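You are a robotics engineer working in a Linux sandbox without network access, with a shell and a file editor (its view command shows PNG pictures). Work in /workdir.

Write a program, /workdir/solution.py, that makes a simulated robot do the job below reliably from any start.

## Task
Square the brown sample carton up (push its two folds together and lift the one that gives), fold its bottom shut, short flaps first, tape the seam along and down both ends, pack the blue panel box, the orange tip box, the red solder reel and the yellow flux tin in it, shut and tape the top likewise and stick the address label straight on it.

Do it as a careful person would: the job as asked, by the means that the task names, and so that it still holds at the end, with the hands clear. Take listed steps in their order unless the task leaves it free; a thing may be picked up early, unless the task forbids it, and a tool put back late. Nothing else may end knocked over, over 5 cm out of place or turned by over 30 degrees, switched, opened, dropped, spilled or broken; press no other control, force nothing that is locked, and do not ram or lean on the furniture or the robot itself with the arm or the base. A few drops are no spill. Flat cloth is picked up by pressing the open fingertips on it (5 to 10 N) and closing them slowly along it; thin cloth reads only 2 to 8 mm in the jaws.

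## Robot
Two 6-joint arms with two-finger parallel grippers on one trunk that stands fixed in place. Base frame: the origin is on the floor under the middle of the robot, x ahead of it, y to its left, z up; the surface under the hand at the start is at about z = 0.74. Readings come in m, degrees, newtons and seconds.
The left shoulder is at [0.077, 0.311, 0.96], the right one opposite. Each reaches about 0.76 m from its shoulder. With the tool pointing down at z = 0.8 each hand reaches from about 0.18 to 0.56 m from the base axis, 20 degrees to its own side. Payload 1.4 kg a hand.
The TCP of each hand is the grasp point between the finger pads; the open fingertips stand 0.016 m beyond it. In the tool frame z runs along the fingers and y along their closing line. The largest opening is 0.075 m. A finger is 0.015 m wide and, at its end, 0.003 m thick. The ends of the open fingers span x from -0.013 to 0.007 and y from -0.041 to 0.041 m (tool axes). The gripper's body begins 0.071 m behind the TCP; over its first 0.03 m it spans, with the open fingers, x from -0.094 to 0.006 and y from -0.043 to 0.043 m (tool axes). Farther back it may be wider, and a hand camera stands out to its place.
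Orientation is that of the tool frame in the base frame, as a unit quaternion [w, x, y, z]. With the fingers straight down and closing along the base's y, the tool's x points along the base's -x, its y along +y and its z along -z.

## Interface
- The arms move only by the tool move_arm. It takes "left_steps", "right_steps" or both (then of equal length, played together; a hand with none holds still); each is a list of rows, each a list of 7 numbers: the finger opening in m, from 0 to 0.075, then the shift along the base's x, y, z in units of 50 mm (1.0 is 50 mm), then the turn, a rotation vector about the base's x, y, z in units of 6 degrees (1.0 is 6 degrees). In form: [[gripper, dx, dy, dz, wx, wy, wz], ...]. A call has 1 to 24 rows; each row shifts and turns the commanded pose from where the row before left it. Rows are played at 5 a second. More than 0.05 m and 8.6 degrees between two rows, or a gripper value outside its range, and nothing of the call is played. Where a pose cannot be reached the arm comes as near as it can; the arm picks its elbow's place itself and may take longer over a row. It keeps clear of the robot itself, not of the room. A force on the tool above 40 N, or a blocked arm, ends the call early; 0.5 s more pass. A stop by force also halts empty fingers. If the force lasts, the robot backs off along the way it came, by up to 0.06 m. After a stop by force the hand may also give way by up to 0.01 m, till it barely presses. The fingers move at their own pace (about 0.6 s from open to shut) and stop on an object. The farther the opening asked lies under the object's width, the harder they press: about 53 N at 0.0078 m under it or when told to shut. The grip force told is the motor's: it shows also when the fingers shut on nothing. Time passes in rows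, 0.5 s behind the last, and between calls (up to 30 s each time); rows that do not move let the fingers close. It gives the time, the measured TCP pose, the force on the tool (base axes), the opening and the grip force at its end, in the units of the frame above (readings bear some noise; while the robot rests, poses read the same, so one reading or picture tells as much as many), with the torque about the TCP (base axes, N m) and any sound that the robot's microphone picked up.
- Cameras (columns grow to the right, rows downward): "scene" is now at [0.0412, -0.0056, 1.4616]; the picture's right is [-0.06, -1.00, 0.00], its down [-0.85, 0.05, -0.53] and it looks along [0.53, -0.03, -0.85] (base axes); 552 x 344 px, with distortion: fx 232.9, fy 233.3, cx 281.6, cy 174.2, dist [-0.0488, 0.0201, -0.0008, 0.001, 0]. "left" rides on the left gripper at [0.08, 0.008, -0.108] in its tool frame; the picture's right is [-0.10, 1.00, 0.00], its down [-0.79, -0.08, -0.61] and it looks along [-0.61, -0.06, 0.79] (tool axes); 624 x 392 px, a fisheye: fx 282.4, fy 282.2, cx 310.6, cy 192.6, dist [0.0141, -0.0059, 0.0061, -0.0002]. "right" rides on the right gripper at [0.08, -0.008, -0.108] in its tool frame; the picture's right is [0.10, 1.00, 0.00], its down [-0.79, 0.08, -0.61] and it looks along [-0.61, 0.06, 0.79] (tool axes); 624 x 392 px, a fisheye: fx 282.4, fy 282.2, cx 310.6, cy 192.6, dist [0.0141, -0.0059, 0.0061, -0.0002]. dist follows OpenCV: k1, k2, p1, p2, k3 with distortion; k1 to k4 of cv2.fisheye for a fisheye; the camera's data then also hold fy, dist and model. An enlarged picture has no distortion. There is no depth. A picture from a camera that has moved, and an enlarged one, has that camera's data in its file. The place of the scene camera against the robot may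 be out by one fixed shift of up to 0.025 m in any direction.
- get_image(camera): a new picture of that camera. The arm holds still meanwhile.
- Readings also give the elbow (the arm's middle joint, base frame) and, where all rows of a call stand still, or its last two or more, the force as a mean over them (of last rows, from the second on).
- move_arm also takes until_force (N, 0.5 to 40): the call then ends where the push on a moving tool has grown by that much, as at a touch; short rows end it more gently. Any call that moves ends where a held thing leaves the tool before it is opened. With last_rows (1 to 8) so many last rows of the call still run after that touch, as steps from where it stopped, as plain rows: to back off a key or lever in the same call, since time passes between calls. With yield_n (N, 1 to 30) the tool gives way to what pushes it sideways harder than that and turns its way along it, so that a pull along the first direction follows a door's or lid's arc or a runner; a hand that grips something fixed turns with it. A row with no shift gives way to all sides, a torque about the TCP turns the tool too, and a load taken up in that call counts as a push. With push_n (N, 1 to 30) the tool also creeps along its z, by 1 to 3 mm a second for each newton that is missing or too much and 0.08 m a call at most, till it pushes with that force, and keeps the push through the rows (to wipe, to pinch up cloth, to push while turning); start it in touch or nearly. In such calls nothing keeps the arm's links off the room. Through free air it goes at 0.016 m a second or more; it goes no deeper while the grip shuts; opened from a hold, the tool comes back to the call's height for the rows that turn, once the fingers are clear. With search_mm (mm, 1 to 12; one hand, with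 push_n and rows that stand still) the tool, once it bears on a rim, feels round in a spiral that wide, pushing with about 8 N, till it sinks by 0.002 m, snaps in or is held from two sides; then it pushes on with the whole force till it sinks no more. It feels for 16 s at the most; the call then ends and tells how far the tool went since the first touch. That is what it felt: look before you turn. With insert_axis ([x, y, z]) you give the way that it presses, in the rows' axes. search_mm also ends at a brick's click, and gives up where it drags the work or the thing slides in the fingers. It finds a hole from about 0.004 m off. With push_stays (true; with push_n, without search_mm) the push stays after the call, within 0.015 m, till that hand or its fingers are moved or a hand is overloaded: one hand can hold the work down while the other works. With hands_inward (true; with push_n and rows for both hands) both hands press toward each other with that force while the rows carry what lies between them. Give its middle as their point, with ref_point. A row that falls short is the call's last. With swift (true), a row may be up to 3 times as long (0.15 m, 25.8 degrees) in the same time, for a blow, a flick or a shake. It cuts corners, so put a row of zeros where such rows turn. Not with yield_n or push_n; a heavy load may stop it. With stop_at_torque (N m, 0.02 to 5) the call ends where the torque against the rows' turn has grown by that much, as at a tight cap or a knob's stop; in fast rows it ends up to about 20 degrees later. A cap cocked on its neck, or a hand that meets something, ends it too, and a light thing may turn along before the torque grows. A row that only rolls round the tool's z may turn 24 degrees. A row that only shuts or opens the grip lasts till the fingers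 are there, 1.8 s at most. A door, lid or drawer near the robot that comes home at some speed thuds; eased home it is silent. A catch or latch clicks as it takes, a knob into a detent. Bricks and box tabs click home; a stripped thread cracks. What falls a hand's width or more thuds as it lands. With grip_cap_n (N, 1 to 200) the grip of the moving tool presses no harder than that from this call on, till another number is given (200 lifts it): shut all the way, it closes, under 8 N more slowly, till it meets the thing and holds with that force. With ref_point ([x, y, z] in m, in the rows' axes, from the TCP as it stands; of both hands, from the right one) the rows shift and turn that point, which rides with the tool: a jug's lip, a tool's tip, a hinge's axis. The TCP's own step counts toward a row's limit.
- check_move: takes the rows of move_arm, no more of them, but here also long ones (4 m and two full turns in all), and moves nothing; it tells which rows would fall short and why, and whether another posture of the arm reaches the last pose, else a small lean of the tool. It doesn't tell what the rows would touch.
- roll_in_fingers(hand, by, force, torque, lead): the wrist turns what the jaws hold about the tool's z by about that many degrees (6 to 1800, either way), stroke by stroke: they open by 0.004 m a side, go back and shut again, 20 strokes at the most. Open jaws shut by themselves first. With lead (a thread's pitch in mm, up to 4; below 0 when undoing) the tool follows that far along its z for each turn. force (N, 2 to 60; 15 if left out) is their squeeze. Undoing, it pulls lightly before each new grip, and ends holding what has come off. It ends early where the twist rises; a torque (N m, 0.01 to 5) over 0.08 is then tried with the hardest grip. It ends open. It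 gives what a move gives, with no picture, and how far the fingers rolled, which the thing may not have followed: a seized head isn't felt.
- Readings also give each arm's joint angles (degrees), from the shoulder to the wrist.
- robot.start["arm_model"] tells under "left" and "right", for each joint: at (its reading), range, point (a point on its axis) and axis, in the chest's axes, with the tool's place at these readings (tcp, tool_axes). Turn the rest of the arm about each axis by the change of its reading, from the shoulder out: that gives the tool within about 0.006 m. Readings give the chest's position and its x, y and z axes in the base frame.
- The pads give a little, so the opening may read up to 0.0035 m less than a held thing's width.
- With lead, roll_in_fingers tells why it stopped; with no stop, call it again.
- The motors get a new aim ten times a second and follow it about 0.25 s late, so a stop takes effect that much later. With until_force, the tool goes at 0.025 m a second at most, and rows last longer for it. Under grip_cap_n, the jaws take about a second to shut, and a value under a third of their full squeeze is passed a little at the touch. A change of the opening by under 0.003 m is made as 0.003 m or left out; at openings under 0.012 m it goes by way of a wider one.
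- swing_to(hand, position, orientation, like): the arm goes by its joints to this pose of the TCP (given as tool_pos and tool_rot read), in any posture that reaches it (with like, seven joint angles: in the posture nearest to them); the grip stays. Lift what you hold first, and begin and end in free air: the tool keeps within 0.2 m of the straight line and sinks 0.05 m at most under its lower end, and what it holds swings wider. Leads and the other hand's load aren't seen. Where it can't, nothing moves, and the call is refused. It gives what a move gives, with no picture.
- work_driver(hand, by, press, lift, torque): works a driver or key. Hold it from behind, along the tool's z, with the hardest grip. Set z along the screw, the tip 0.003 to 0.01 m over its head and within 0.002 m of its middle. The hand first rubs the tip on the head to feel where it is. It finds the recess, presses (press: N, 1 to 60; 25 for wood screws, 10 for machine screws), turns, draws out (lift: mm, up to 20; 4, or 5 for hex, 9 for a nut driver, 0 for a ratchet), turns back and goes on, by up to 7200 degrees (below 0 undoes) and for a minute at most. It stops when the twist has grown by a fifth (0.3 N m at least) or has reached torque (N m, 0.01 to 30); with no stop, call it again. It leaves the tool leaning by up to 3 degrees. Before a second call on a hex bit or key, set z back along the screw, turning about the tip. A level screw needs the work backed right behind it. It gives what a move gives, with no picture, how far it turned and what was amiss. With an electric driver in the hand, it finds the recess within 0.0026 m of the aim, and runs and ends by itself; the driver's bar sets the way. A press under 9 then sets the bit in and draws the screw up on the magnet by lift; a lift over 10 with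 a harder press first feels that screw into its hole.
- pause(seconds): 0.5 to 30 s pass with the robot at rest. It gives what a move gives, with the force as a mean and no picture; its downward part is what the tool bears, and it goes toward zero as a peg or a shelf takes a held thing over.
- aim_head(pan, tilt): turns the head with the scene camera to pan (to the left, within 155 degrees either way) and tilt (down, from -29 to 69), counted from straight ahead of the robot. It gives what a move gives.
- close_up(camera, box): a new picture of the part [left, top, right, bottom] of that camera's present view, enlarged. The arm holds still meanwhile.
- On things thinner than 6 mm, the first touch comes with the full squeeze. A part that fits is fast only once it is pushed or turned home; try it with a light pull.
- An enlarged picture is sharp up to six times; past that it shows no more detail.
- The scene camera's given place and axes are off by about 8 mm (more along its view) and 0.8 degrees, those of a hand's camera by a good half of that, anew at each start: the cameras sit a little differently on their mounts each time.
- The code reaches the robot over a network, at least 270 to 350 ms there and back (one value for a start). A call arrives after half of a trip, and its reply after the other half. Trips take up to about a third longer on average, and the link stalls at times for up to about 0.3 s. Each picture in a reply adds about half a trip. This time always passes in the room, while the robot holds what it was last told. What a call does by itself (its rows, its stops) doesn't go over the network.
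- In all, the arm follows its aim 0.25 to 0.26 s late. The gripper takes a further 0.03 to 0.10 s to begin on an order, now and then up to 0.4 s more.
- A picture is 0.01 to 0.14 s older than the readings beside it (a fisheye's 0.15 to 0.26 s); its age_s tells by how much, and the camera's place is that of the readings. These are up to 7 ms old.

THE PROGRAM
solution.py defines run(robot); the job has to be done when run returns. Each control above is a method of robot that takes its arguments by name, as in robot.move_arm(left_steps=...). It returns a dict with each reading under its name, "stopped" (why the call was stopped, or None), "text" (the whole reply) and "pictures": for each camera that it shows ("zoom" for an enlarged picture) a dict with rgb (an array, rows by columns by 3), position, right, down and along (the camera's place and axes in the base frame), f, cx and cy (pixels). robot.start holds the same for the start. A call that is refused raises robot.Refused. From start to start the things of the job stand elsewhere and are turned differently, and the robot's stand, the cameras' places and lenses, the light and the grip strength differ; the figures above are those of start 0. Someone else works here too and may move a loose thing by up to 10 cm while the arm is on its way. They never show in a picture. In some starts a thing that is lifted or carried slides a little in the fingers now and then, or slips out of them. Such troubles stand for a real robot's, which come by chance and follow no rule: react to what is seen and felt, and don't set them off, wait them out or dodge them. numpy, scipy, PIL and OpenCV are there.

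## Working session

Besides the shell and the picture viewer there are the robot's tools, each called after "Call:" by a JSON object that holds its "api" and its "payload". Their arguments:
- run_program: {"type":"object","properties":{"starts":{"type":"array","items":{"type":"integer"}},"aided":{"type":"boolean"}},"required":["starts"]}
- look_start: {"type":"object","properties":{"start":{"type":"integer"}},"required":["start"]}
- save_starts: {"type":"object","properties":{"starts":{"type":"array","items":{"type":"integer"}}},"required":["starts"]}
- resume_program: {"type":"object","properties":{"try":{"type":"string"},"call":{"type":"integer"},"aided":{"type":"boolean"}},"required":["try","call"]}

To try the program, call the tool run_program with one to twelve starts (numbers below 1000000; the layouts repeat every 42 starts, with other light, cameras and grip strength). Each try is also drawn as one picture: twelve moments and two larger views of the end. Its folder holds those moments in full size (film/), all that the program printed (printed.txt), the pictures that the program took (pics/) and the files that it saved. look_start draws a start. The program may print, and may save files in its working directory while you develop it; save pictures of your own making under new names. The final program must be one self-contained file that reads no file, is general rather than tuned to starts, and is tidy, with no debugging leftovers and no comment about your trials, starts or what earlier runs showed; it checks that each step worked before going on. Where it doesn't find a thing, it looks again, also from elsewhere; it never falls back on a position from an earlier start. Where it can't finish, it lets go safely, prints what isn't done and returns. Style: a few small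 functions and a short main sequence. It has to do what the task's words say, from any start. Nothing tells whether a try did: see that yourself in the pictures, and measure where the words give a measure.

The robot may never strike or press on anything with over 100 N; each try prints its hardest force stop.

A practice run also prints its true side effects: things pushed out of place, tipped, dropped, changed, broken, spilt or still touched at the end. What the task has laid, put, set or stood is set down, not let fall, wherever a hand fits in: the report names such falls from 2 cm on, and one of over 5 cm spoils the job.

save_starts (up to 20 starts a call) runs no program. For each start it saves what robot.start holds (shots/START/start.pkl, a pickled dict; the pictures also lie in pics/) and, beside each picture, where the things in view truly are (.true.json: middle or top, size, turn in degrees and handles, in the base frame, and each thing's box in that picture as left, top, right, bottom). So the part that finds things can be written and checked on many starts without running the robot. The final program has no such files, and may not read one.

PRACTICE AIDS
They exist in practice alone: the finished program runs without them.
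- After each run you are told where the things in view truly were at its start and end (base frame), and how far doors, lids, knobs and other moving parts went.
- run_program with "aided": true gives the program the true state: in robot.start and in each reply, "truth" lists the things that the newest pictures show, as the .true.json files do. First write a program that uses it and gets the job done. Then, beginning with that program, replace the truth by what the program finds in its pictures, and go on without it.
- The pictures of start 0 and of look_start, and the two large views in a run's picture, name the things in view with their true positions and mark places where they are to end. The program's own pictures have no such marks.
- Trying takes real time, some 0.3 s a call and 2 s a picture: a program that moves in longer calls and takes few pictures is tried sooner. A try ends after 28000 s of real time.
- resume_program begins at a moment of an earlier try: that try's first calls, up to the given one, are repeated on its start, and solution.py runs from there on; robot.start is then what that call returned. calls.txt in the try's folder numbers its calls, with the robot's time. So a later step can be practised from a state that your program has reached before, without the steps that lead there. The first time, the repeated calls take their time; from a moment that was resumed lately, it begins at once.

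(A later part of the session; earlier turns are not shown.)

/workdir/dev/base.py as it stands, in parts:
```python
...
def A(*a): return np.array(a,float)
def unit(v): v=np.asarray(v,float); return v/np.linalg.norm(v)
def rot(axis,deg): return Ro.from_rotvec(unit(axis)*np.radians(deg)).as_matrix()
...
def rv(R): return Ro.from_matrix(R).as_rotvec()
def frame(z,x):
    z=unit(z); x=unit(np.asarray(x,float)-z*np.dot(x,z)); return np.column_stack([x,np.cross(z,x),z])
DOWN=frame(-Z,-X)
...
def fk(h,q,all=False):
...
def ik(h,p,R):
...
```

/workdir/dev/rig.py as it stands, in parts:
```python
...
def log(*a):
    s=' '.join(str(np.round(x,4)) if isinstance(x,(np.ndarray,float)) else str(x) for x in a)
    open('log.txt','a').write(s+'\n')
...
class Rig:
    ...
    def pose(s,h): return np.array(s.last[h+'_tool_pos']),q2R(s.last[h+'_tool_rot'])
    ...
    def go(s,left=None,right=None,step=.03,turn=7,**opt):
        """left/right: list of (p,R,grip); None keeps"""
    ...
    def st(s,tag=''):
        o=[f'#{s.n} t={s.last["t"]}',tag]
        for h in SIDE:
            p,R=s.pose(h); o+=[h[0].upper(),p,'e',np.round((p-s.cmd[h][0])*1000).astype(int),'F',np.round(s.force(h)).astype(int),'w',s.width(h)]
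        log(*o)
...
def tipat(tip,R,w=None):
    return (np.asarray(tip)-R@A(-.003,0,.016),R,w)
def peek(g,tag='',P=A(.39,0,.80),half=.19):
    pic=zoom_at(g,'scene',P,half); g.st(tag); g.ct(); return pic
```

```bash
cd /workdir; cat $(dev/last)/log.txt; dev/v 3 0
```

```text
#2 t=3.9 above L [0.3576 0.1688 0.7874] e [1 0 2] F [-1  0  1] w 0.0 R [ 0.3752 -0.2387  0.7865] e [ 1 -1  1] F [-1  0  1] w 0.0
    C [0.383, 0.045, 0.742] -84.0 0 [0.22, 0.096, 0.004] bbf=0 bw=178 lbf=0 ltf=0 lw=2 rbf=0 rw=2
  ! 3 ["stopped in row 10 (left hand): the force on the tool changed by as much as was asked; the commanded pose now lies on the row's line, as far along as the tool got"]
#3 t=7.3 L touch L [0.3568 0.1701 0.7625] e [0 0 0] F [0 0 0] w 0.0 R [ 0.3751 -0.2387  0.7868] e [ 1 -1  2] F [0 1 0] w 0.0
  ! 4 ["stopped in row 6 (right hand): the force on the tool changed by as much as was asked; the commanded pose now lies on the row's line, as far along as the tool got"]
#4 t=9.4 R touch L [0.3573 0.1696 0.7623] e [ 1 -1  0] F [-1  1  1] w 0.0 R [ 0.3748 -0.237   0.7782] e [0 0 0] F [1 0 1] w 0.0
dz 0.0068 0.0232
#5 t=9.4 down L [0.3573 0.1696 0.7623] e [ 1 -1  0] F [-1  1  1] w 0.0 R [ 0.3748 -0.237   0.7782] e [0 0 0] F [1 0 1] w 0.0
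    C [0.383, 0.045, 0.742] -84.0 0 [0.22, 0.096, 0.004] bbf=0 bw=178 lbf=0 ltf=0 lw=2 rbf=0 rw=2
#7 t=11.8 push L [0.3584 0.1568 0.7629] e [0 0 1] F [0 1 0] w 0.0 R [ 0.3724 -0.2223  0.7754] e [ 0 -2 -3] F [ 1  1 -2] w 0.0
    C [0.383, 0.045, 0.742] -84.0 0 [0.22, 0.096, 0.004] bbf=0 bw=178 lbf=0 ltf=0 lw=2 rbf=0 rw=2
#9 t=14.0 th5 L [0.3584 0.1569 0.7628] e [0 0 1] F [0 0 1] w 0.0 R [ 0.3704 -0.211   0.789 ] e [-1 -3 -4] F [ 1  0 -2] w 0.0
    C [0.383, 0.045, 0.742] -84.0 0 [0.22, 0.096, 0.004] bbf=0 bw=178 lbf=0 ltf=0 lw=2 rbf=0 rw=2
#11 t=16.1 th12 L [0.3584 0.1568 0.7628] e [0 0 1] F [0 0 2] w 0.0 R [ 0.3716 -0.2086  0.8053] e [ 0 -2 -3] F [ 2  0 -1] w 0.0
    C [0.383, 0.045, 0.742] -84.0 0 [0.22, 0.096, 0.004] bbf=0 bw=178 lbf=0 ltf=0 lw=2 rbf=0 rw=2
#13 t=18.4 th25 L [0.3585 0.1568 0.7628] e [0 0 1] F [-1  0  0] w 0.0 R [ 0.3692 -0.2006  0.8324] e [-1 -2 -4] F [-1  0  0] w 0.0
    C [0.383, 0.045, 0.742] -84.0 0 [0.22, 0.096, 0.004] bbf=0 bw=178 lbf=0 ltf=0 lw=2 rbf=0 rw=2
#15 t=21.4 th45 L [0.3585 0.1567 0.7628] e [0 0 1] F [-1  1  0] w 0.0 R [ 0.3681 -0.1764  0.8689] e [ 0 -2 -5] F [ 0  0 -1] w 0.0
    C [0.383, 0.045, 0.742] -84.0 0 [0.22, 0.096, 0.004] bbf=0 bw=178 fbf=0 lbf=0 ltf=0 lw=2 rbf=0 rw=2
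```

View /workdir/view/a.png

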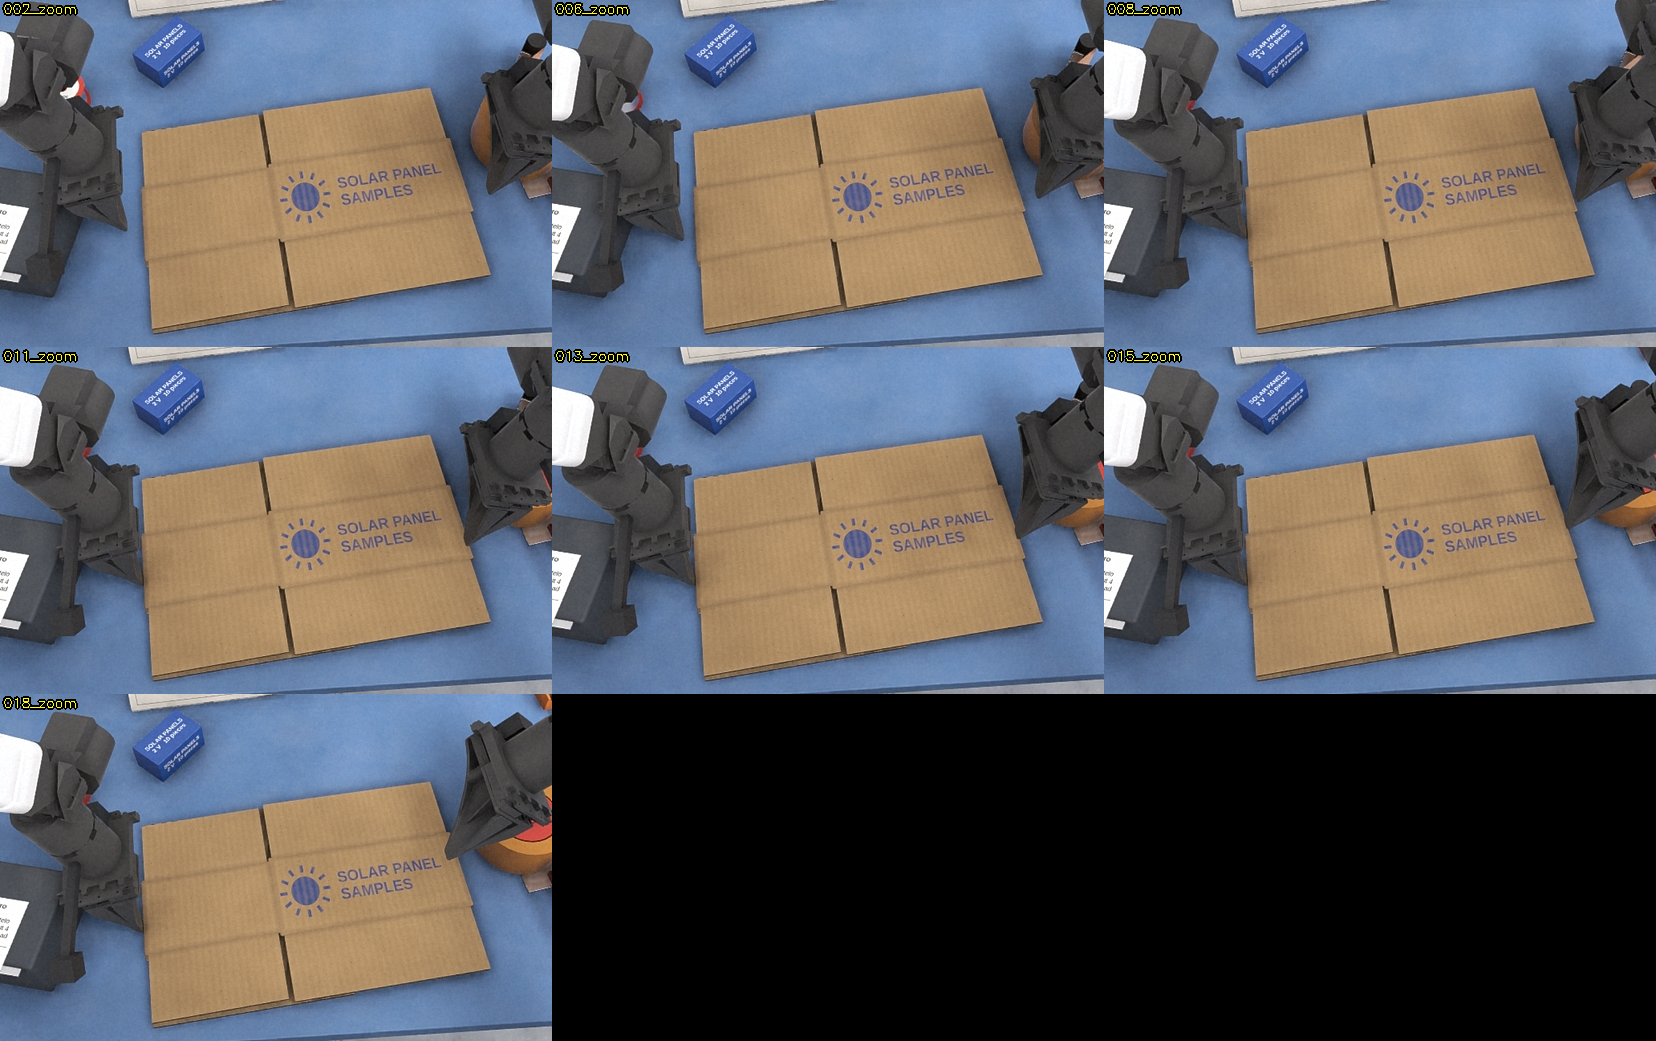

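```bash
cd /workdir; cat > dev/e3.py <<'EOF'
def run(robot):
    g=Rig(robot)
    c=A(.383,.045,.74); u=rot(Z,-84)@X; v=np.cross(Z,u)
    a=c-.05*u; b=c+.17*u
    g.go(left=[tipat(a+.16*Z,DOWN,0),tipat(a+.03*Z,DOWN,0)],right=[tipat(b+.16*Z,DOWN,0),tipat(b+.03*Z,DOWN,0)])
    for dz in (.02,.014,.008,.004,0,-.004):
        g.go(left=tipat(a+dz*Z,DOWN),right=tipat(b+dz*Z,DOWN),step=.004); g.st('dz%.3f'%dz)
    c=A(.34,.045,.74); u=-Y; v=X
    a=c-.05*u; b=c+.17*u
    g.go(left=tipat(a+dz*Z,DOWN),right=tipat(b+dz*Z,DOWN),step=.006); peek(g,'dragged')
    g.go(left=tipat(a+.06*Z,DOWN),right=tipat(b+.06*Z,DOWN))
    peek(g,'free')
    C=g.truth.get('C')
    if C: c=A(*C['centre'][:2],.74); u=rot(Z,C['yaw'])@X; v=np.cross(Z,u)
    RL=lambda t: rot(v,-t)@frame(-Z,-v)
    RR=lambda t: rot(v,t)@frame(-Z,-v)
    L=c-.125*u-.01*v; Rr=c+.278*u-.02*v
    g.go(left=[tipat(L+.06*Z,RL(15),0),tipat(L+.02*Z,RL(15),0)],right=[tipat(Rr+.06*Z,RR(25),0),tipat(Rr+.02*Z,RR(25),0)])
    g.go(left=tipat(L-.002*Z,RL(15)),right=tipat(Rr-.002*Z,RR(25)),step=.004)
    peek(g,'down')
    g.go(left=tipat(L+.015*u,RL(15)),right=tipat(Rr-.028*u,RR(25)),step=.004); peek(g,'push')
    H=c+.11*u-.02*v+Z*(.002)
    for th in (5,12,25,45):
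        g.go(right=tipat(H+.135*(np.cos(np.radians(th))*u+np.sin(np.radians(th))*Z),RR(25+th/2)),step=.006); peek(g,'th%d'%th)
EOF
dev/mk dev/e3.py
```

```text
10:19:36
```

Call:
{"api": "run_program", "payload": {"starts": [0], "aided": true}}

```text
start 0: the program ran to its end; ended at 34 s after 24 calls; force stops 0; side effects: so label feed is still touched; picture: runs/007_start0/film.png
truly, at the start (base frame, m): brown sample carton middle [0.383, 0.045, 0.742], turned -84.0 degrees; blue panel box middle [0.605, 0.133, 0.759], turned -42.0 degrees; brown sample carton inside top [0.341, 0.041, 0.818], turned -84.0 degrees; orange tip box middle [0.675, -0.425, 0.752], turned 100.0 degrees; red solder reel middle [0.546, 0.259, 0.756], turned 84.0 degrees; yellow flux tin middle [0.498, -0.507, 0.755], turned 174.0 degrees; address label middle [0.324, 0.3, 0.815], turned -103.0 degrees; label feeder middle [0.356, 0.293, 0.777], turned -103.0 degrees; red tape gun middle [0.419, -0.306, 0.769], turned 10.0 degrees; brown sample carton right bottom flap middle [0.32, -0.148, 0.744], turned to -0.0 degrees (shut 90.0, open 0.0); brown sample carton back bottom flap middle [0.313, -0.113, 0.751], turned to 0.0 degrees (shut 90.0, open 0.0); brown sample carton right wall middle [0.402, -0.139, 0.744], turned to 2.0 degrees (shut 90.0, open 0.0)
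truly, at the end (base frame, m): brown sample carton middle [0.365, 0.048, 0.742], turned -86.0 degrees; blue panel box middle [0.605, 0.133, 0.759], turned -42.0 degrees; brown sample carton inside top [0.323, 0.045, 0.818], turned -86.0 degrees; orange tip box middle [0.675, -0.425, 0.752], turned 100.0 degrees; red solder reel middle [0.546, 0.259, 0.756], turned 84.0 degrees; yellow flux tin middle [0.498, -0.507, 0.755], turned 174.0 degrees; address label middle [0.324, 0.3, 0.815], turned -103.0 degrees; brown sample carton left wall middle [0.363, 0.083, 0.748], turned to 2.0 degrees (shut 90.0, open 0.0); brown sample carton right wall middle [0.379, -0.137, 0.744], turned to 2.0 degrees (shut 90.0, open 0.0); brown sample carton left bottom flap middle [0.281, 0.077, 0.748], turned to 0.0 degrees (shut 90.0, open 0.0); label feeder middle [0.356, 0.293, 0.777], turned -103.0 degrees; brown sample carton back wall middle [0.376, -0.102, 0.751], turned to 178.0 degrees (shut 90.0, open 0.0); brown sample carton right bottom flap middle [0.297, -0.143, 0.744], turned to -0.0 degrees (shut 90.0, open 0.0); brown sample carton left top flap middle [0.445, 0.089, 0.748], turned to 0.0 degrees (shut 90.0, open 0.0); brown sample carton back bottom flap middle [0.29, -0.108, 0.751], turned to 0.0 degrees (shut 90.0, open 0.0); brown sample carton front bottom flap middle [0.279, 0.041, 0.742], turned to 0.1 degrees (shut 90.0, open 0.0)
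truly, parts that move: brown sample carton right bottom flap turns from 90 (shut) to 0 (open) degrees: -0 at the start, -0 to -0 on the way, -0 at the end; brown sample carton back bottom flap turns from 90 (shut) to 0 (open) degrees: 0 at the start, 0 to 0 on the way, 0 at the end; brown sample carton right wall turns from 90 (shut) to 0 (open) degrees: 2 at the start, 2 to 2 on the way, 2 at the end; brown sample carton back wall turns from 90 (shut) to 0 (open) degrees: 178 at the start, 178 to 178 on the way, 178 at the end; brown sample carton left wall turns from 90 (shut) to 0 (open) degrees: 2 at the start, 2 to 2 on the way, 2 at the end; brown sample carton left bottom flap turns from 90 (shut) to 0 (open) degrees: 0 at the start, 0 to 0 on the way, 0 at the end; brown sample carton left top flap turns from 90 (shut) to 0 (open) degrees: 0 at the start, 0 to 0 on the way, 0 at the end; brown sample carton back top flap turns from 90 (shut) to 0 (open) degrees: 0 at the start, 0 to 0 on the way, 0 at the end
```

```bash
cd /workdir; cat $(dev/last)/log.txt; dev/v 3 0
```

```text
#2 t=6.0 dz0.020 L [0.3755 0.0937 0.7779] e [ 1 -1  2] F [0 0 2] w 0.0 R [ 0.3992 -0.1235  0.7778] e [1 1 2] F [-2  0  0] w 0.0
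#3 t=7.3 dz0.014 L [0.3747 0.0941 0.7717] e [ 0 -1  2] F [-3  2  2] w 0.0 R [ 0.3993 -0.1233  0.7727] e [2 1 3] F [-1 -1  2] w 0.0
#4 t=8.6 dz0.008 L [0.3749 0.0942 0.7669] e [ 0 -1  3] F [0 0 0] w 0.0 R [ 0.3992 -0.1226  0.7677] e [1 1 4] F [1 0 2] w 0.0
#5 t=9.7 dz0.004 L [0.3753 0.0942 0.7662] e [ 1 -1  6] F [0 0 2] w 0.0 R [ 0.3991 -0.1222  0.7674] e [1 2 7] F [0 0 5] w 0.0
#6 t=10.8 dz0.000 L [0.3752 0.0939 0.7652] e [ 0 -1  9] F [-1  1  5] w 0.0 R [ 0.3993 -0.1225  0.7675] e [ 2  2 11] F [-1  0  7] w 0.0
#7 t=11.8 dz-0.004 L [0.3754 0.0941 0.7649] e [ 1 -1 13] F [-1  1  6] w 0.0 R [ 0.3993 -0.1225  0.7673] e [ 2  2 15] F [0 0 8] w 0.0
#9 t=14.8 dragged L [0.3575 0.0938 0.7654] e [20 -1 13] F [3 2 8] w 0.0 R [ 0.3748 -0.1201  0.7686] e [38  5 17] F [ 4 -2  8] w 0.0
    C [0.367, 0.047, 0.742] -85.0 0 [0.22, 0.096, 0.004] bbf=0 btf=0 bw=178 fbf=0 lbf=0 ltf=0 lw=2 rbf=0 rw=2
#11 t=16.9 free L [0.3367 0.0979 0.8139] e [ 0  3 -2] F [-2  2 -2] w 0.0 R [ 0.3378 -0.1276  0.8138] e [ 1 -3 -2] F [-1  0 -2] w 0.0
    C [0.365, 0.047, 0.742] -86.0 0 [0.22, 0.096, 0.004] bbf=0 bw=178 fbf=0 ftf=0 lbf=0 ltf=0 lw=2 rbf=0 rw=2
#14 t=21.5 down L [0.3444 0.1751 0.7614] e [1 0 8] F [-1 -1  6] w 0.0 R [ 0.3609 -0.2319  0.7687] e [-1  7 16] F [-2  1 11] w 0.0
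    C [0.365, 0.047, 0.742] -86.0 0 [0.22, 0.096, 0.004] bbf=0 bw=178 lbf=0 ltf=0 lw=2 rbf=0 rw=2
#16 t=24.5 push L [0.3448 0.1679 0.7601] e [1 8 5] F [-3  3  6] w 0.0 R [ 0.3644 -0.2096  0.7628] e [4 1 8] F [-1  0  3] w 0.0
    C [0.365, 0.047, 0.743] -85.0 0 [0.22, 0.096, 0.004] bbf=0 bw=178 lbf=0 ltf=0 lw=2 rbf=0 rw=2
#18 t=26.5 th5 L [0.3447 0.1679 0.7601] e [1 8 5] F [-2  2  6] w 0.0 R [ 0.3606 -0.2062  0.7659] e [ 1  0 -2] F [1 1 0] w 0.0
    C [0.365, 0.048, 0.742] -86.0 0 [0.22, 0.096, 0.004] bbf=0 bw=178 lbf=0 ltf=0 lw=2 rbf=0 rw=2
#20 t=28.4 th12 L [0.3447 0.1679 0.7601] e [1 8 5] F [-2  2  6] w 0.0 R [ 0.3582 -0.2037  0.7806] e [-1  1 -3] F [0 1 0] w 0.0
    C [0.365, 0.048, 0.742] -86.0 0 [0.22, 0.096, 0.004] bbf=0 bw=178 lbf=0 ltf=0 lw=2 rbf=0 rw=2
#22 t=30.8 th25 L [0.3447 0.1679 0.7601] e [1 8 5] F [-2  3  6] w 0.0 R [ 0.3588 -0.1953  0.809 ] e [ 0  1 -3] F [1 0 0] w 0.0
    C [0.365, 0.048, 0.742] -86.0 0 [0.22, 0.096, 0.004] bbf=0 bw=178 lbf=0 ltf=0 lw=2 rbf=0 rw=2
#24 t=33.7 th45 L [0.3447 0.1679 0.7601] e [1 8 5] F [-1  4  6] w 0.0 R [ 0.3579 -0.1716  0.8457] e [ 1  0 -3] F [-3 -1  0] w 0.0
    C [0.365, 0.048, 0.742] -86.0 0 [0.22, 0.096, 0.004] bbf=0 bw=178 fbf=0 lbf=0 ltf=0 lw=2 rbf=0 rw=2
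```

View /workdir/view/a.png

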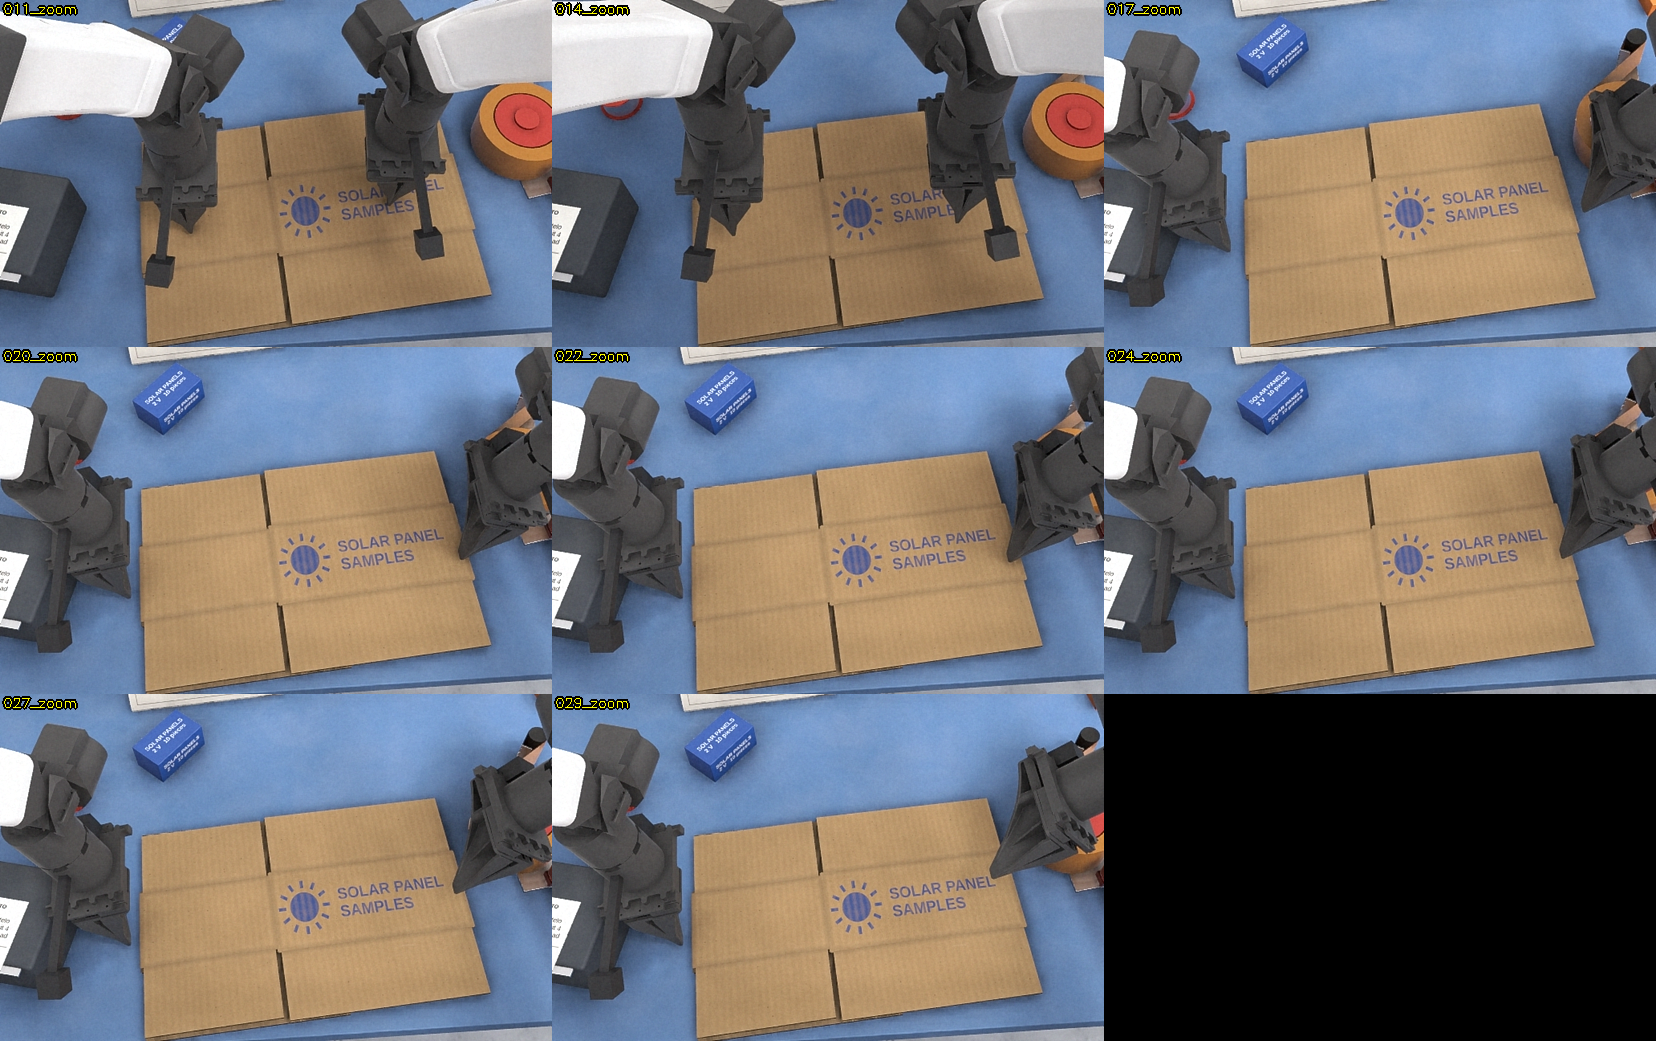

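```bash
cd /workdir; cat > dev/e3.py <<'EOF'
def tipof(g,h):
    p,R=g.pose(h); return p+R@A(-.003,0,.016)
def run(robot):
    g=Rig(robot)
    c=A(.383,.045,.74); u=rot(Z,-84)@X; v=np.cross(Z,u)
    RL=lambda t: rot(v,-t)@frame(-Z,-v)
    RR=lambda t: rot(v,t)@frame(-Z,-u)
    L=c-.125*u-.0*v; Rr=c+.28*u-.035*v
    log(ik('right',*tipat(Rr,RR(0))[:2]))
    g.go(left=[tipat(L+.16*Z,RL(0),0),tipat(L+.02*Z,RL(0),0)],right=[tipat(Rr+.16*Z,RR(0),0),tipat(Rr+.02*Z,RR(0),0)])
    g.go(left=tipat(L-.008*Z,RL(0)),right=tipat(Rr-.008*Z,RR(0)),step=.004)
    peek(g,'down')
    zl=tipof(g,'left')[2]-.74; zr=tipof(g,'right')[2]-.74; log(zl,zr)
    L=L+Z*(zl+.001); Rr=Rr+Z*(zr+.003)
    g.go(left=tipat(L,RL(0)),right=tipat(Rr,RR(0)),step=.004); g.st()
    g.go(left=tipat(L+.03*u,RL(0)),right=tipat(Rr-.04*u,RR(0)),step=.004); peek(g,'push')
    H=c+.11*u-.035*v+Z*(zr+.003)
    for th in (5,12,25,45):
        g.go(right=tipat(H+.15*(np.cos(np.radians(th))*u+np.sin(np.radians(th))*Z)-.025*u,RR(th/3)),step=.006); peek(g,'th%d'%th)
EOF
dev/mk dev/e3.py
```

```text
10:21:00
```

Call:
{"api": "run_program", "payload": {"starts": [0], "aided": true}}

```text
start 0: the program ran to its end; ended at 22 s after 14 calls; force stops 0; side effects: so carton right is still touched; so carton left is still touched; picture: runs/008_start0/film.png
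truly, at the start (base frame, m): brown sample carton middle [0.383, 0.045, 0.742], turned -84.0 degrees; blue panel box middle [0.605, 0.133, 0.759], turned -42.0 degrees; brown sample carton inside top [0.341, 0.041, 0.818], turned -84.0 degrees; orange tip box middle [0.675, -0.425, 0.752], turned 100.0 degrees; red solder reel middle [0.546, 0.259, 0.756], turned 84.0 degrees; yellow flux tin middle [0.498, -0.507, 0.755], turned 174.0 degrees; address label middle [0.324, 0.3, 0.815], turned -103.0 degrees; label feeder middle [0.356, 0.293, 0.777], turned -103.0 degrees; red tape gun middle [0.419, -0.306, 0.769], turned 10.0 degrees; brown sample carton right bottom flap middle [0.32, -0.148, 0.744], turned to -0.0 degrees (shut 90.0, open 0.0); brown sample carton back bottom flap middle [0.313, -0.113, 0.751], turned to 0.0 degrees (shut 90.0, open 0.0); brown sample carton right wall middle [0.402, -0.139, 0.744], turned to 2.0 degrees (shut 90.0, open 0.0)
truly, at the end (base frame, m): brown sample carton middle [0.379, 0.071, 0.771], turned -84.0 degrees; blue panel box middle [0.605, 0.133, 0.759], turned -42.0 degrees; brown sample carton inside top [0.335, 0.086, 0.845], turned -84.0 degrees; orange tip box middle [0.675, -0.425, 0.752], turned 100.0 degrees; red solder reel middle [0.546, 0.259, 0.756], turned 84.0 degrees; yellow flux tin middle [0.498, -0.507, 0.755], turned 174.0 degrees; address label middle [0.324, 0.3, 0.815], turned -103.0 degrees; brown sample carton left wall middle [0.375, 0.106, 0.768], turned to 2.0 degrees (shut 90.0, open 0.0); brown sample carton left bottom flap middle [0.293, 0.097, 0.768], turned to 0.0 degrees (shut 90.0, open 0.0); brown sample carton left top flap middle [0.457, 0.115, 0.768], turned to 0.0 degrees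 (shut 90.0, open 0.0); label feeder middle [0.356, 0.293, 0.777], turned -103.0 degrees; brown sample carton back wall middle [0.394, -0.071, 0.819], turned to 178.0 degrees (shut 90.0, open 0.0); brown sample carton back bottom flap middle [0.308, -0.08, 0.819], turned to 0.0 degrees (shut 90.0, open 0.0); brown sample carton front bottom flap middle [0.293, 0.062, 0.771], turned to 0.0 degrees (shut 90.0, open 0.0); brown sample carton front top flap middle [0.465, 0.08, 0.771], turned to 0.1 degrees (shut 90.0, open 0.0); red tape gun middle [0.419, -0.306, 0.769], turned 10.0 degrees
truly, parts that move: brown sample carton right bottom flap turns from 90 (shut) to 0 (open) degrees: -0 at the start, -0 to -0 on the way, -0 at the end; brown sample carton back bottom flap turns from 90 (shut) to 0 (open) degrees: 0 at the start, 0 to 0 on the way, 0 at the end; brown sample carton right wall turns from 90 (shut) to 0 (open) degrees: 2 at the start, 2 to 2 on the way, 2 at the end; brown sample carton left wall turns from 90 (shut) to 0 (open) degrees: 2 at the start, 2 to 2 on the way, 2 at the end; brown sample carton left bottom flap turns from 90 (shut) to 0 (open) degrees: 0 at the start, 0 to 0 on the way, 0 at the end; brown sample carton left top flap turns from 90 (shut) to 0 (open) degrees: 0 at the start, 0 to 0 on the way, 0 at the end; brown sample carton back wall turns from 90 (shut) to 0 (open) degrees: 178 at the start, 178 to 178 on the way, 178 at the end; brown sample carton front bottom flap turns from 90 (shut) to 0 (open) degrees: 0 at the start, 0 to 0 on the way, 0 at the end
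```

```bash
cd /workdir; cat $(dev/last)/log.txt; dev/v 3 0
```

```text
[  3.9293  31.0927 121.4621  27.4452  90.      87.9293]
#3 t=6.3 down L [0.3678 0.1685 0.755 ] e [ 1 -1  7] F [-1  0  4] w 0.0 R [ 0.3762 -0.2342  0.7542] e [-1  0  6] F [-1 -1  6] w 0.0
    C [0.383, 0.045, 0.742] -84.0 0 [0.22, 0.096, 0.004] bbf=0 bw=178 lbf=0 ltf=0 lw=2 rbf=0 rw=2
-0.001 -0.0018
#4 t=8.3  L [0.3672 0.1685 0.756 ] e [ 0 -1  0] F [ 3  0 -2] w 0.0 R [ 0.3755 -0.2352  0.7551] e [-2 -1 -2] F [-1  0 -1] w 0.0
#6 t=11.2 push L [0.3668 0.1555 0.7583] e [-3 16  2] F [-1  4  2] w 0.0 R [ 0.3757 -0.2133  0.7551] e [  3 -19  -2] F [ 0 -6  3] w 0.0
    C [0.382, 0.051, 0.743] -84.0 0 [0.22, 0.096, 0.004] bbf=0 bw=178 lbf=0 ltf=0 lw=2 rbf=0 rw=2
#8 t=13.2 th5 L [0.3674 0.1583 0.7581] e [-3 19  2] F [-1  5  1] w 0.0 R [ 0.37   -0.2104  0.7637] e [ -2 -21  -7] F [ 1 -4 -2] w 0.0
    C [0.381, 0.053, 0.745] -85.0 1 [0.22, 0.096, 0.004] bbf=0 bw=178 lbf=0 ltf=0 lw=2 rbf=0 rw=2
#10 t=15.4 th12 L [0.3664 0.1595 0.7567] e [-4 20  1] F [-1  5  1] w 0.0 R [ 0.3702 -0.2085  0.7814] e [ -2 -21  -7] F [-4 -4  0] w 0.0
    C [0.38, 0.055, 0.749] -85.0 4 [0.22, 0.096, 0.004] bbf=0 bw=178 lbf=0 ltf=0 lw=2 rbf=0 rw=2
#12 t=18.0 th25 L [0.3656 0.1625 0.7565] e [-4 23  0] F [-1  6 -1] w 0.0 R [ 0.3703 -0.2027  0.8123] e [ -1 -25  -9] F [ 1 -5 -1] w 0.0
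    C [0.38, 0.059, 0.759] -84.0 9 [0.22, 0.096, 0.004] bbf=0 bw=178 lbf=0 ltf=0 lw=2 rbf=0 rw=2
#14 t=21.1 th45 L [0.3645 0.1715 0.7562] e [-6 32  0] F [ 1  8 -1] w 0.0 R [ 0.3704 -0.184   0.8525] e [  2 -34 -11] F [-2 -9  1] w 0.0
    C [0.379, 0.071, 0.771] -84.0 15 [0.22, 0.096, 0.004] bbf=0 bw=178 fbf=0 lbf=0 ltf=0 lw=2 rbf=0 rw=2
```

View /workdir/view/a.png

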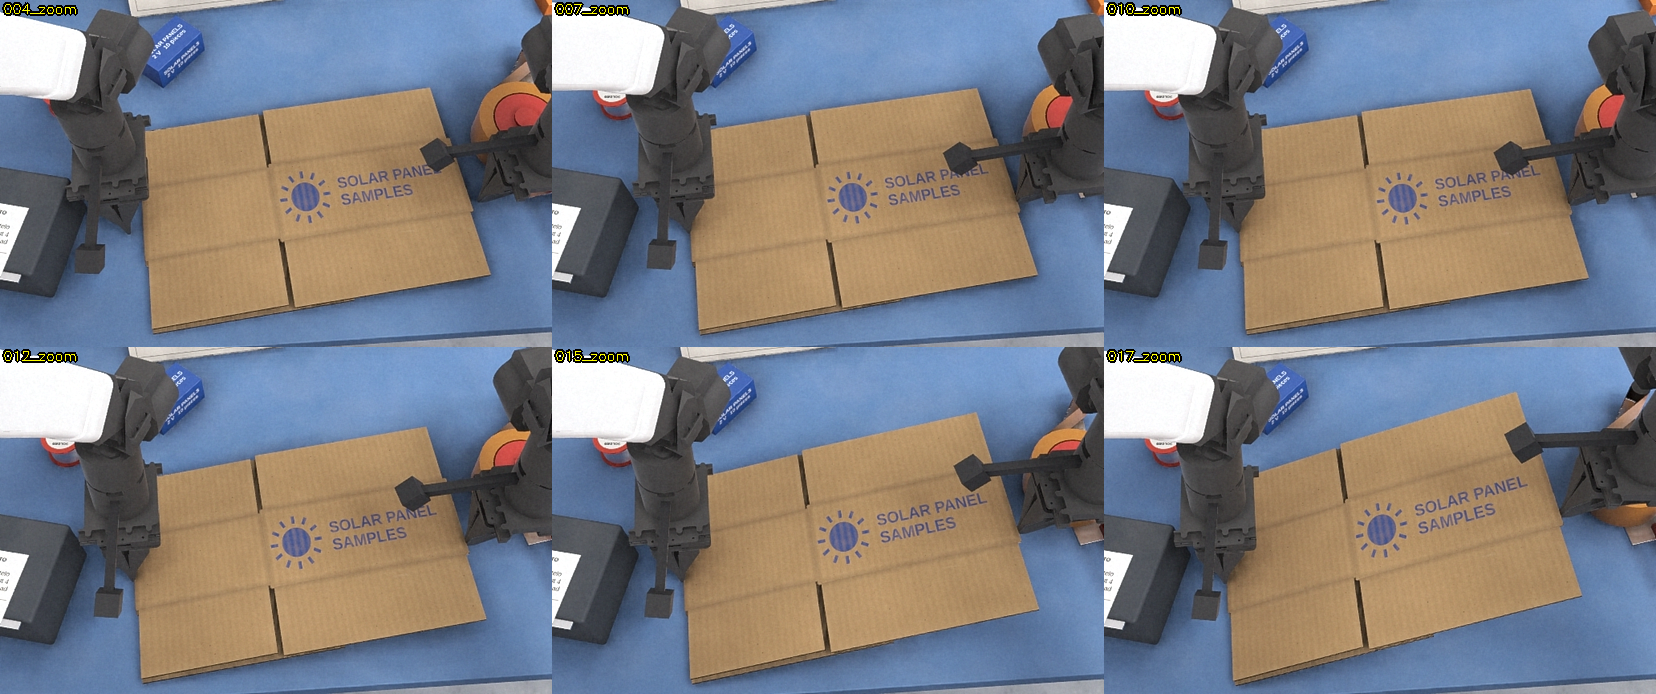

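```bash
cd /workdir; cat > dev/e4.py <<'EOF'
def run(robot):
    g=Rig(robot); g.scene=SCENE
    u=rot(Z,-84)@X; v=np.cross(Z,u)
    for k in range(7):
        l,r=g.cmd['left'],g.cmd['right']
        g.go(left=(l[0]+.012*u,),right=(r[0]-.012*u+.003*Z,),step=.004); peek(g,'k%d'%k)
EOF
python3 - <<'EOF'
import pickle,numpy as np
s=pickle.load(open('shots/0/start.pkl','rb'))['pictures']['scene']
d={k:(v.tolist() if isinstance(v,np.ndarray) else v) for k,v in s.items() if k!='rgb'}
open('dev/scene0.py','w').write('SCENE=%r\nSCENE={k:(np.array(v) if k in("position","right","down","along") else v) for k,v in SCENE.items()}; SCENE["rgb"]=np.zeros((344,552,3))\n'%d)
r=open('dev/rig.py').read()
r+='''
def tipof(g,h):
    p,R=g.pose(h); return p+R@A(-.003,0,.016)
'''
open('dev/rig.py','w').write(r)
EOF
dev/mk dev/scene0.py dev/e4.py; cat $(dev/last)/calls.txt | tail -3
```

```text
10:22:02
12 18.3 s close_up
13 21.1 s move_arm
14 21.5 s close_up
```

Call:
{"api": "resume_program", "payload": {"try": "008_start0", "call": 13, "aided": true}}

```text
start 0: the program ran to its end; ended at 37 s after 14 calls; force stops 0; side effects: so carton right is still touched; so carton left is still touched; picture: runs/009_start0/film.png
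truly, at the start (base frame, m): brown sample carton middle [0.383, 0.045, 0.742], turned -84.0 degrees; blue panel box middle [0.605, 0.133, 0.759], turned -42.0 degrees; brown sample carton inside top [0.341, 0.041, 0.818], turned -84.0 degrees; orange tip box middle [0.675, -0.425, 0.752], turned 100.0 degrees; red solder reel middle [0.546, 0.259, 0.756], turned 84.0 degrees; yellow flux tin middle [0.498, -0.507, 0.755], turned 174.0 degrees; address label middle [0.324, 0.3, 0.815], turned -103.0 degrees; label feeder middle [0.356, 0.293, 0.777], turned -103.0 degrees; red tape gun middle [0.419, -0.306, 0.769], turned 10.0 degrees; brown sample carton right bottom flap middle [0.32, -0.148, 0.744], turned to -0.0 degrees (shut 90.0, open 0.0); brown sample carton back bottom flap middle [0.313, -0.113, 0.751], turned to 0.0 degrees (shut 90.0, open 0.0); brown sample carton right wall middle [0.402, -0.139, 0.744], turned to 2.0 degrees (shut 90.0, open 0.0)
truly, at the end (base frame, m): brown sample carton middle [0.369, 0.081, 0.773], turned -87.0 degrees; blue panel box middle [0.605, 0.133, 0.759], turned -42.0 degrees; brown sample carton inside top [0.326, 0.101, 0.847], turned -87.0 degrees; orange tip box middle [0.675, -0.425, 0.752], turned 100.0 degrees; red solder reel middle [0.546, 0.259, 0.756], turned 84.0 degrees; yellow flux tin middle [0.498, -0.507, 0.755], turned 174.0 degrees; address label middle [0.324, 0.3, 0.815], turned -103.0 degrees; brown sample carton left wall middle [0.368, 0.116, 0.769], turned to 2.0 degrees (shut 90.0, open 0.0); brown sample carton left bottom flap middle [0.285, 0.112, 0.769], turned to 0.0 degrees (shut 90.0, open 0.0); brown sample carton left top flap middle [0.45, 0.12, 0.769], turned to 0.0 degrees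 (shut 90.0, open 0.0); label feeder middle [0.356, 0.293, 0.777], turned -103.0 degrees; brown sample carton back wall middle [0.376, -0.06, 0.826], turned to 178.0 degrees (shut 90.0, open 0.0); brown sample carton back bottom flap middle [0.29, -0.064, 0.826], turned to 0.0 degrees (shut 90.0, open 0.0); brown sample carton front bottom flap middle [0.283, 0.077, 0.774], turned to 0.0 degrees (shut 90.0, open 0.0); brown sample carton front top flap middle [0.456, 0.085, 0.774], turned to 0.1 degrees (shut 90.0, open 0.0); brown sample carton back top flap middle [0.462, -0.056, 0.826], turned to 0.0 degrees (shut 90.0, open 0.0)
truly, parts that move: brown sample carton right bottom flap turns from 90 (shut) to 0 (open) degrees: -0 at the start, -0 to -0 on the way, -0 at the end; brown sample carton back bottom flap turns from 90 (shut) to 0 (open) degrees: 0 at the start, 0 to 0 on the way, 0 at the end; brown sample carton right wall turns from 90 (shut) to 0 (open) degrees: 2 at the start, 2 to 2 on the way, 2 at the end; brown sample carton left wall turns from 90 (shut) to 0 (open) degrees: 2 at the start, 2 to 2 on the way, 2 at the end; brown sample carton left bottom flap turns from 90 (shut) to 0 (open) degrees: 0 at the start, 0 to 0 on the way, 0 at the end; brown sample carton left top flap turns from 90 (shut) to 0 (open) degrees: 0 at the start, 0 to 0 on the way, 0 at the end; brown sample carton back wall turns from 90 (shut) to 0 (open) degrees: 178 at the start, 178 to 178 on the way, 178 at the end; brown sample carton front bottom flap turns from 90 (shut) to 0 (open) degrees: 0 at the start, 0 to 0 on the way, 0 at the end
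```

```bash
cd /workdir; cat $(dev/last)/log.txt; dev/v 4 420
```

```text
#2 t=22.8 k0 L [0.362  0.1757 0.7561] e [-4 16  0] F [-1 11  1] w 0.0 R [ 0.3696 -0.1765  0.8558] e [ 1 -5  0] F [  1 -12   2] w 0.0
    C [0.377, 0.077, 0.772] -84.0 16 [0.22, 0.096, 0.004] bbf=0 bw=178 fbf=0 lbf=0 ltf=0 lw=2 rbf=0 rw=2
#4 t=25.0 k1 L [0.3615 0.1755 0.7562] e [-6 28  0] F [ 1 14  0] w 0.0 R [ 0.3686 -0.1743  0.8573] e [  1 -14  -1] F [ -3 -15   3] w 0.0
    C [0.376, 0.078, 0.772] -84.0 16 [0.22, 0.096, 0.004] bbf=0 bw=178 fbf=0 lbf=0 ltf=0 lw=2 rbf=0 rw=2
#6 t=27.1 k2 L [0.3613 0.1749 0.7561] e [-7 39  0] F [-2 16  2] w 0.0 R [ 0.3677 -0.1723  0.8582] e [  1 -24  -3] F [  0 -16   3] w 0.0
    C [0.376, 0.078, 0.772] -84.0 16 [0.22, 0.096, 0.004] bbf=0 bw=178 fbf=0 lbf=0 ltf=0 lw=2 rbf=0 rw=2
#8 t=29.4 k3 L [0.3611 0.1743 0.756 ] e [-8 50  0] F [ 0 18  1] w 0.0 R [ 0.3655 -0.171   0.8585] e [  0 -35  -6] F [  0 -18   4] w 0.0
    C [0.375, 0.079, 0.772] -84.0 16 [0.22, 0.096, 0.004] bbf=0 bw=178 fbf=0 lbf=0 ltf=0 lw=2 rbf=0 rw=2
#10 t=31.5 k4 L [0.3609 0.1736 0.7559] e [-10  62   0] F [ 0 20  0] w 0.0 R [ 0.3615 -0.1686  0.8609] e [ -3 -44  -7] F [  0 -19   5] w 0.0
    C [0.374, 0.079, 0.773] -85.0 16 [0.22, 0.096, 0.004] bbf=0 bw=178 fbf=0 lbf=0 ltf=0 lw=2 rbf=0 rw=2
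#12 t=33.6 k5 L [0.3607 0.1733 0.7559] e [-11  73   0] F [ 0 23 -1] w 0.0 R [ 0.3547 -0.1667  0.8615] e [ -8 -54  -9] F [ -2 -22   5] w 0.0
    C [0.371, 0.08, 0.773] -86.0 16 [0.22, 0.096, 0.004] bbf=0 bw=178 fbf=0 lbf=0 ltf=0 lw=2 rbf=0 rw=2
#14 t=35.8 k6 L [0.3604 0.1727 0.7558] e [-13  85   0] F [ 0 26  0] w 0.0 R [ 0.3491 -0.1643  0.8643] e [-12 -64  -9] F [ -3 -25   6] w 0.0
    C [0.369, 0.081, 0.773] -87.0 17 [0.22, 0.096, 0.004] bbf=0 bw=178 fbf=0 lbf=0 ltf=0 lw=2 rbf=0 rw=2
```

View /workdir/view/a.png

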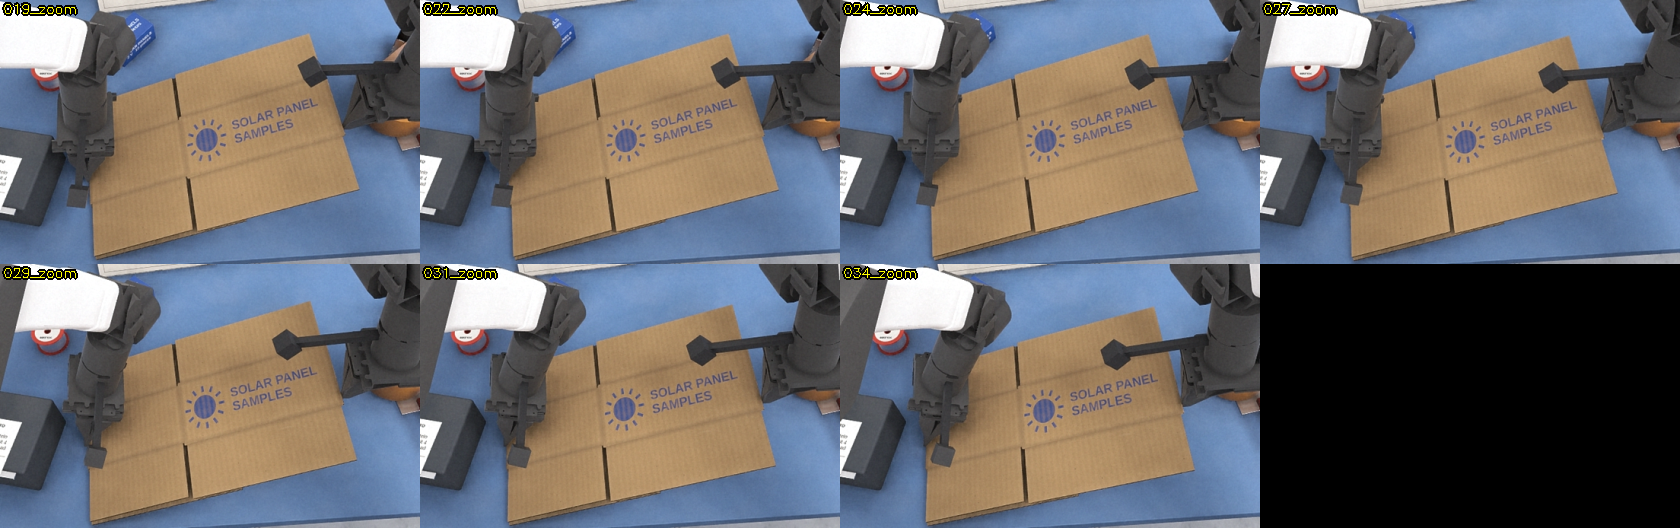

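```bash
cd /workdir; cat >> dev/rig.py <<'EOF'
KP=A(80,80,80,10,10,10)
def jac(h,q):
    p,R=fk(h,q); J=np.zeros((6,6))
    for j in range(6):
        d=np.array(q,float); d[j]+=.01; p2,R2=fk(h,d); J[:3,j]=(p2-p)/np.radians(.01); J[3:,j]=rv(R2@R.T)/np.radians(.01)
    return J
def loaded(h,pose,F,at=None,T=np.zeros(3)):
    """command that makes the hand at pose push with F at point at"""
    p,R=pose[:2]; q=ik(h,p,R); at=p+R@A(-.003,0,.016) if at is None else at
    tau=jac(h,q).T@np.r_[F,np.cross(at-p,F)+T]
    return (*fk(h,q+np.degrees(tau/KP)),*pose[2:])
def springF(g,h):
    q=np.delete(g.last[h+'_joint angles'],2); qc=ik(h,*g.cmd[h][:2])
    return np.round(qc-q,1),np.round(np.linalg.solve(jac(h,q).T,KP*np.radians(qc-q)),1)
EOF
cat > dev/e3.py <<'EOF'
def cpose(g):
    C=g.truth['C']; u=rot(Z,C['yaw'])@X; return A(*C['centre'][:2],.74),u,np.cross(Z,u)
def run(robot):
    g=Rig(robot); c,u,v=cpose(g)
    a=c-.05*u; b=c+.17*u
    g.go(left=[tipat(a+.16*Z,DOWN,0),tipat(a+.02*Z,DOWN,0)],right=[tipat(b+.16*Z,DOWN,0),tipat(b+.02*Z,DOWN,0)])
    g.go(left=tipat(a+.002*Z,DOWN),right=tipat(b+.002*Z,DOWN),step=.004)
    c2=A(.40,.0,.74); u2=rot(Z,-115)@X
    a2=c2-.05*u2; b2=c2+.17*u2
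    g.go(left=loaded('left',tipat(a2+.002*Z,DOWN),unit(a2-a)*2),right=loaded('right',tipat(b2+.002*Z,DOWN),unit(b2-b)*2),step=.006); g.st('dragged')
    log(springF(g,'left'),springF(g,'right'))
    g.go(left=tipat(a2+.07*Z,DOWN),right=tipat(b2+.07*Z,DOWN))
    peek(g,'free'); c,u,v=cpose(g)
    RL=lambda t: rot(v,-t)@frame(-Z,-v)
    RR=lambda t: rot(v,t)@frame(-Z,-v)
    L=c-.125*u; Rr=c+.278*u; tl=30; tr=30
    g.go(left=[tipat(L+.07*Z,RL(tl),0),tipat(L+.015*Z,RL(tl),0)],right=[tipat(Rr+.07*Z,RR(tr),0),tipat(Rr+.015*Z,RR(tr),0)])
    g.go(left=tipat(L-.008*Z,RL(tl)),right=tipat(Rr-.008*Z,RR(tr)),step=.004)
    peek(g,'down')
    zl=tipof(g,'left')[2]-.74; zr=tipof(g,'right')[2]-.74; log(zl,zr)
    L=L+Z*zl+.012*u; Rr=Rr+Z*(zr+.002)-.015*u
    for F in (2,6,10,15,20):
        g.go(left=loaded('left',tipat(L,RL(tl)),F*u-Z*1),right=loaded('right',tipat(Rr,RR(tr)),-F*u),step=.004); peek(g,'F%d'%F)
    log(springF(g,'left'),springF(g,'right'))
    g.go(right=loaded('right',tipat(Rr+.02*Z,RR(tr)),-F*u),step=.004); peek(g,'lift')
EOF
dev/mk dev/e3.py
```

```text
10:24:01
```

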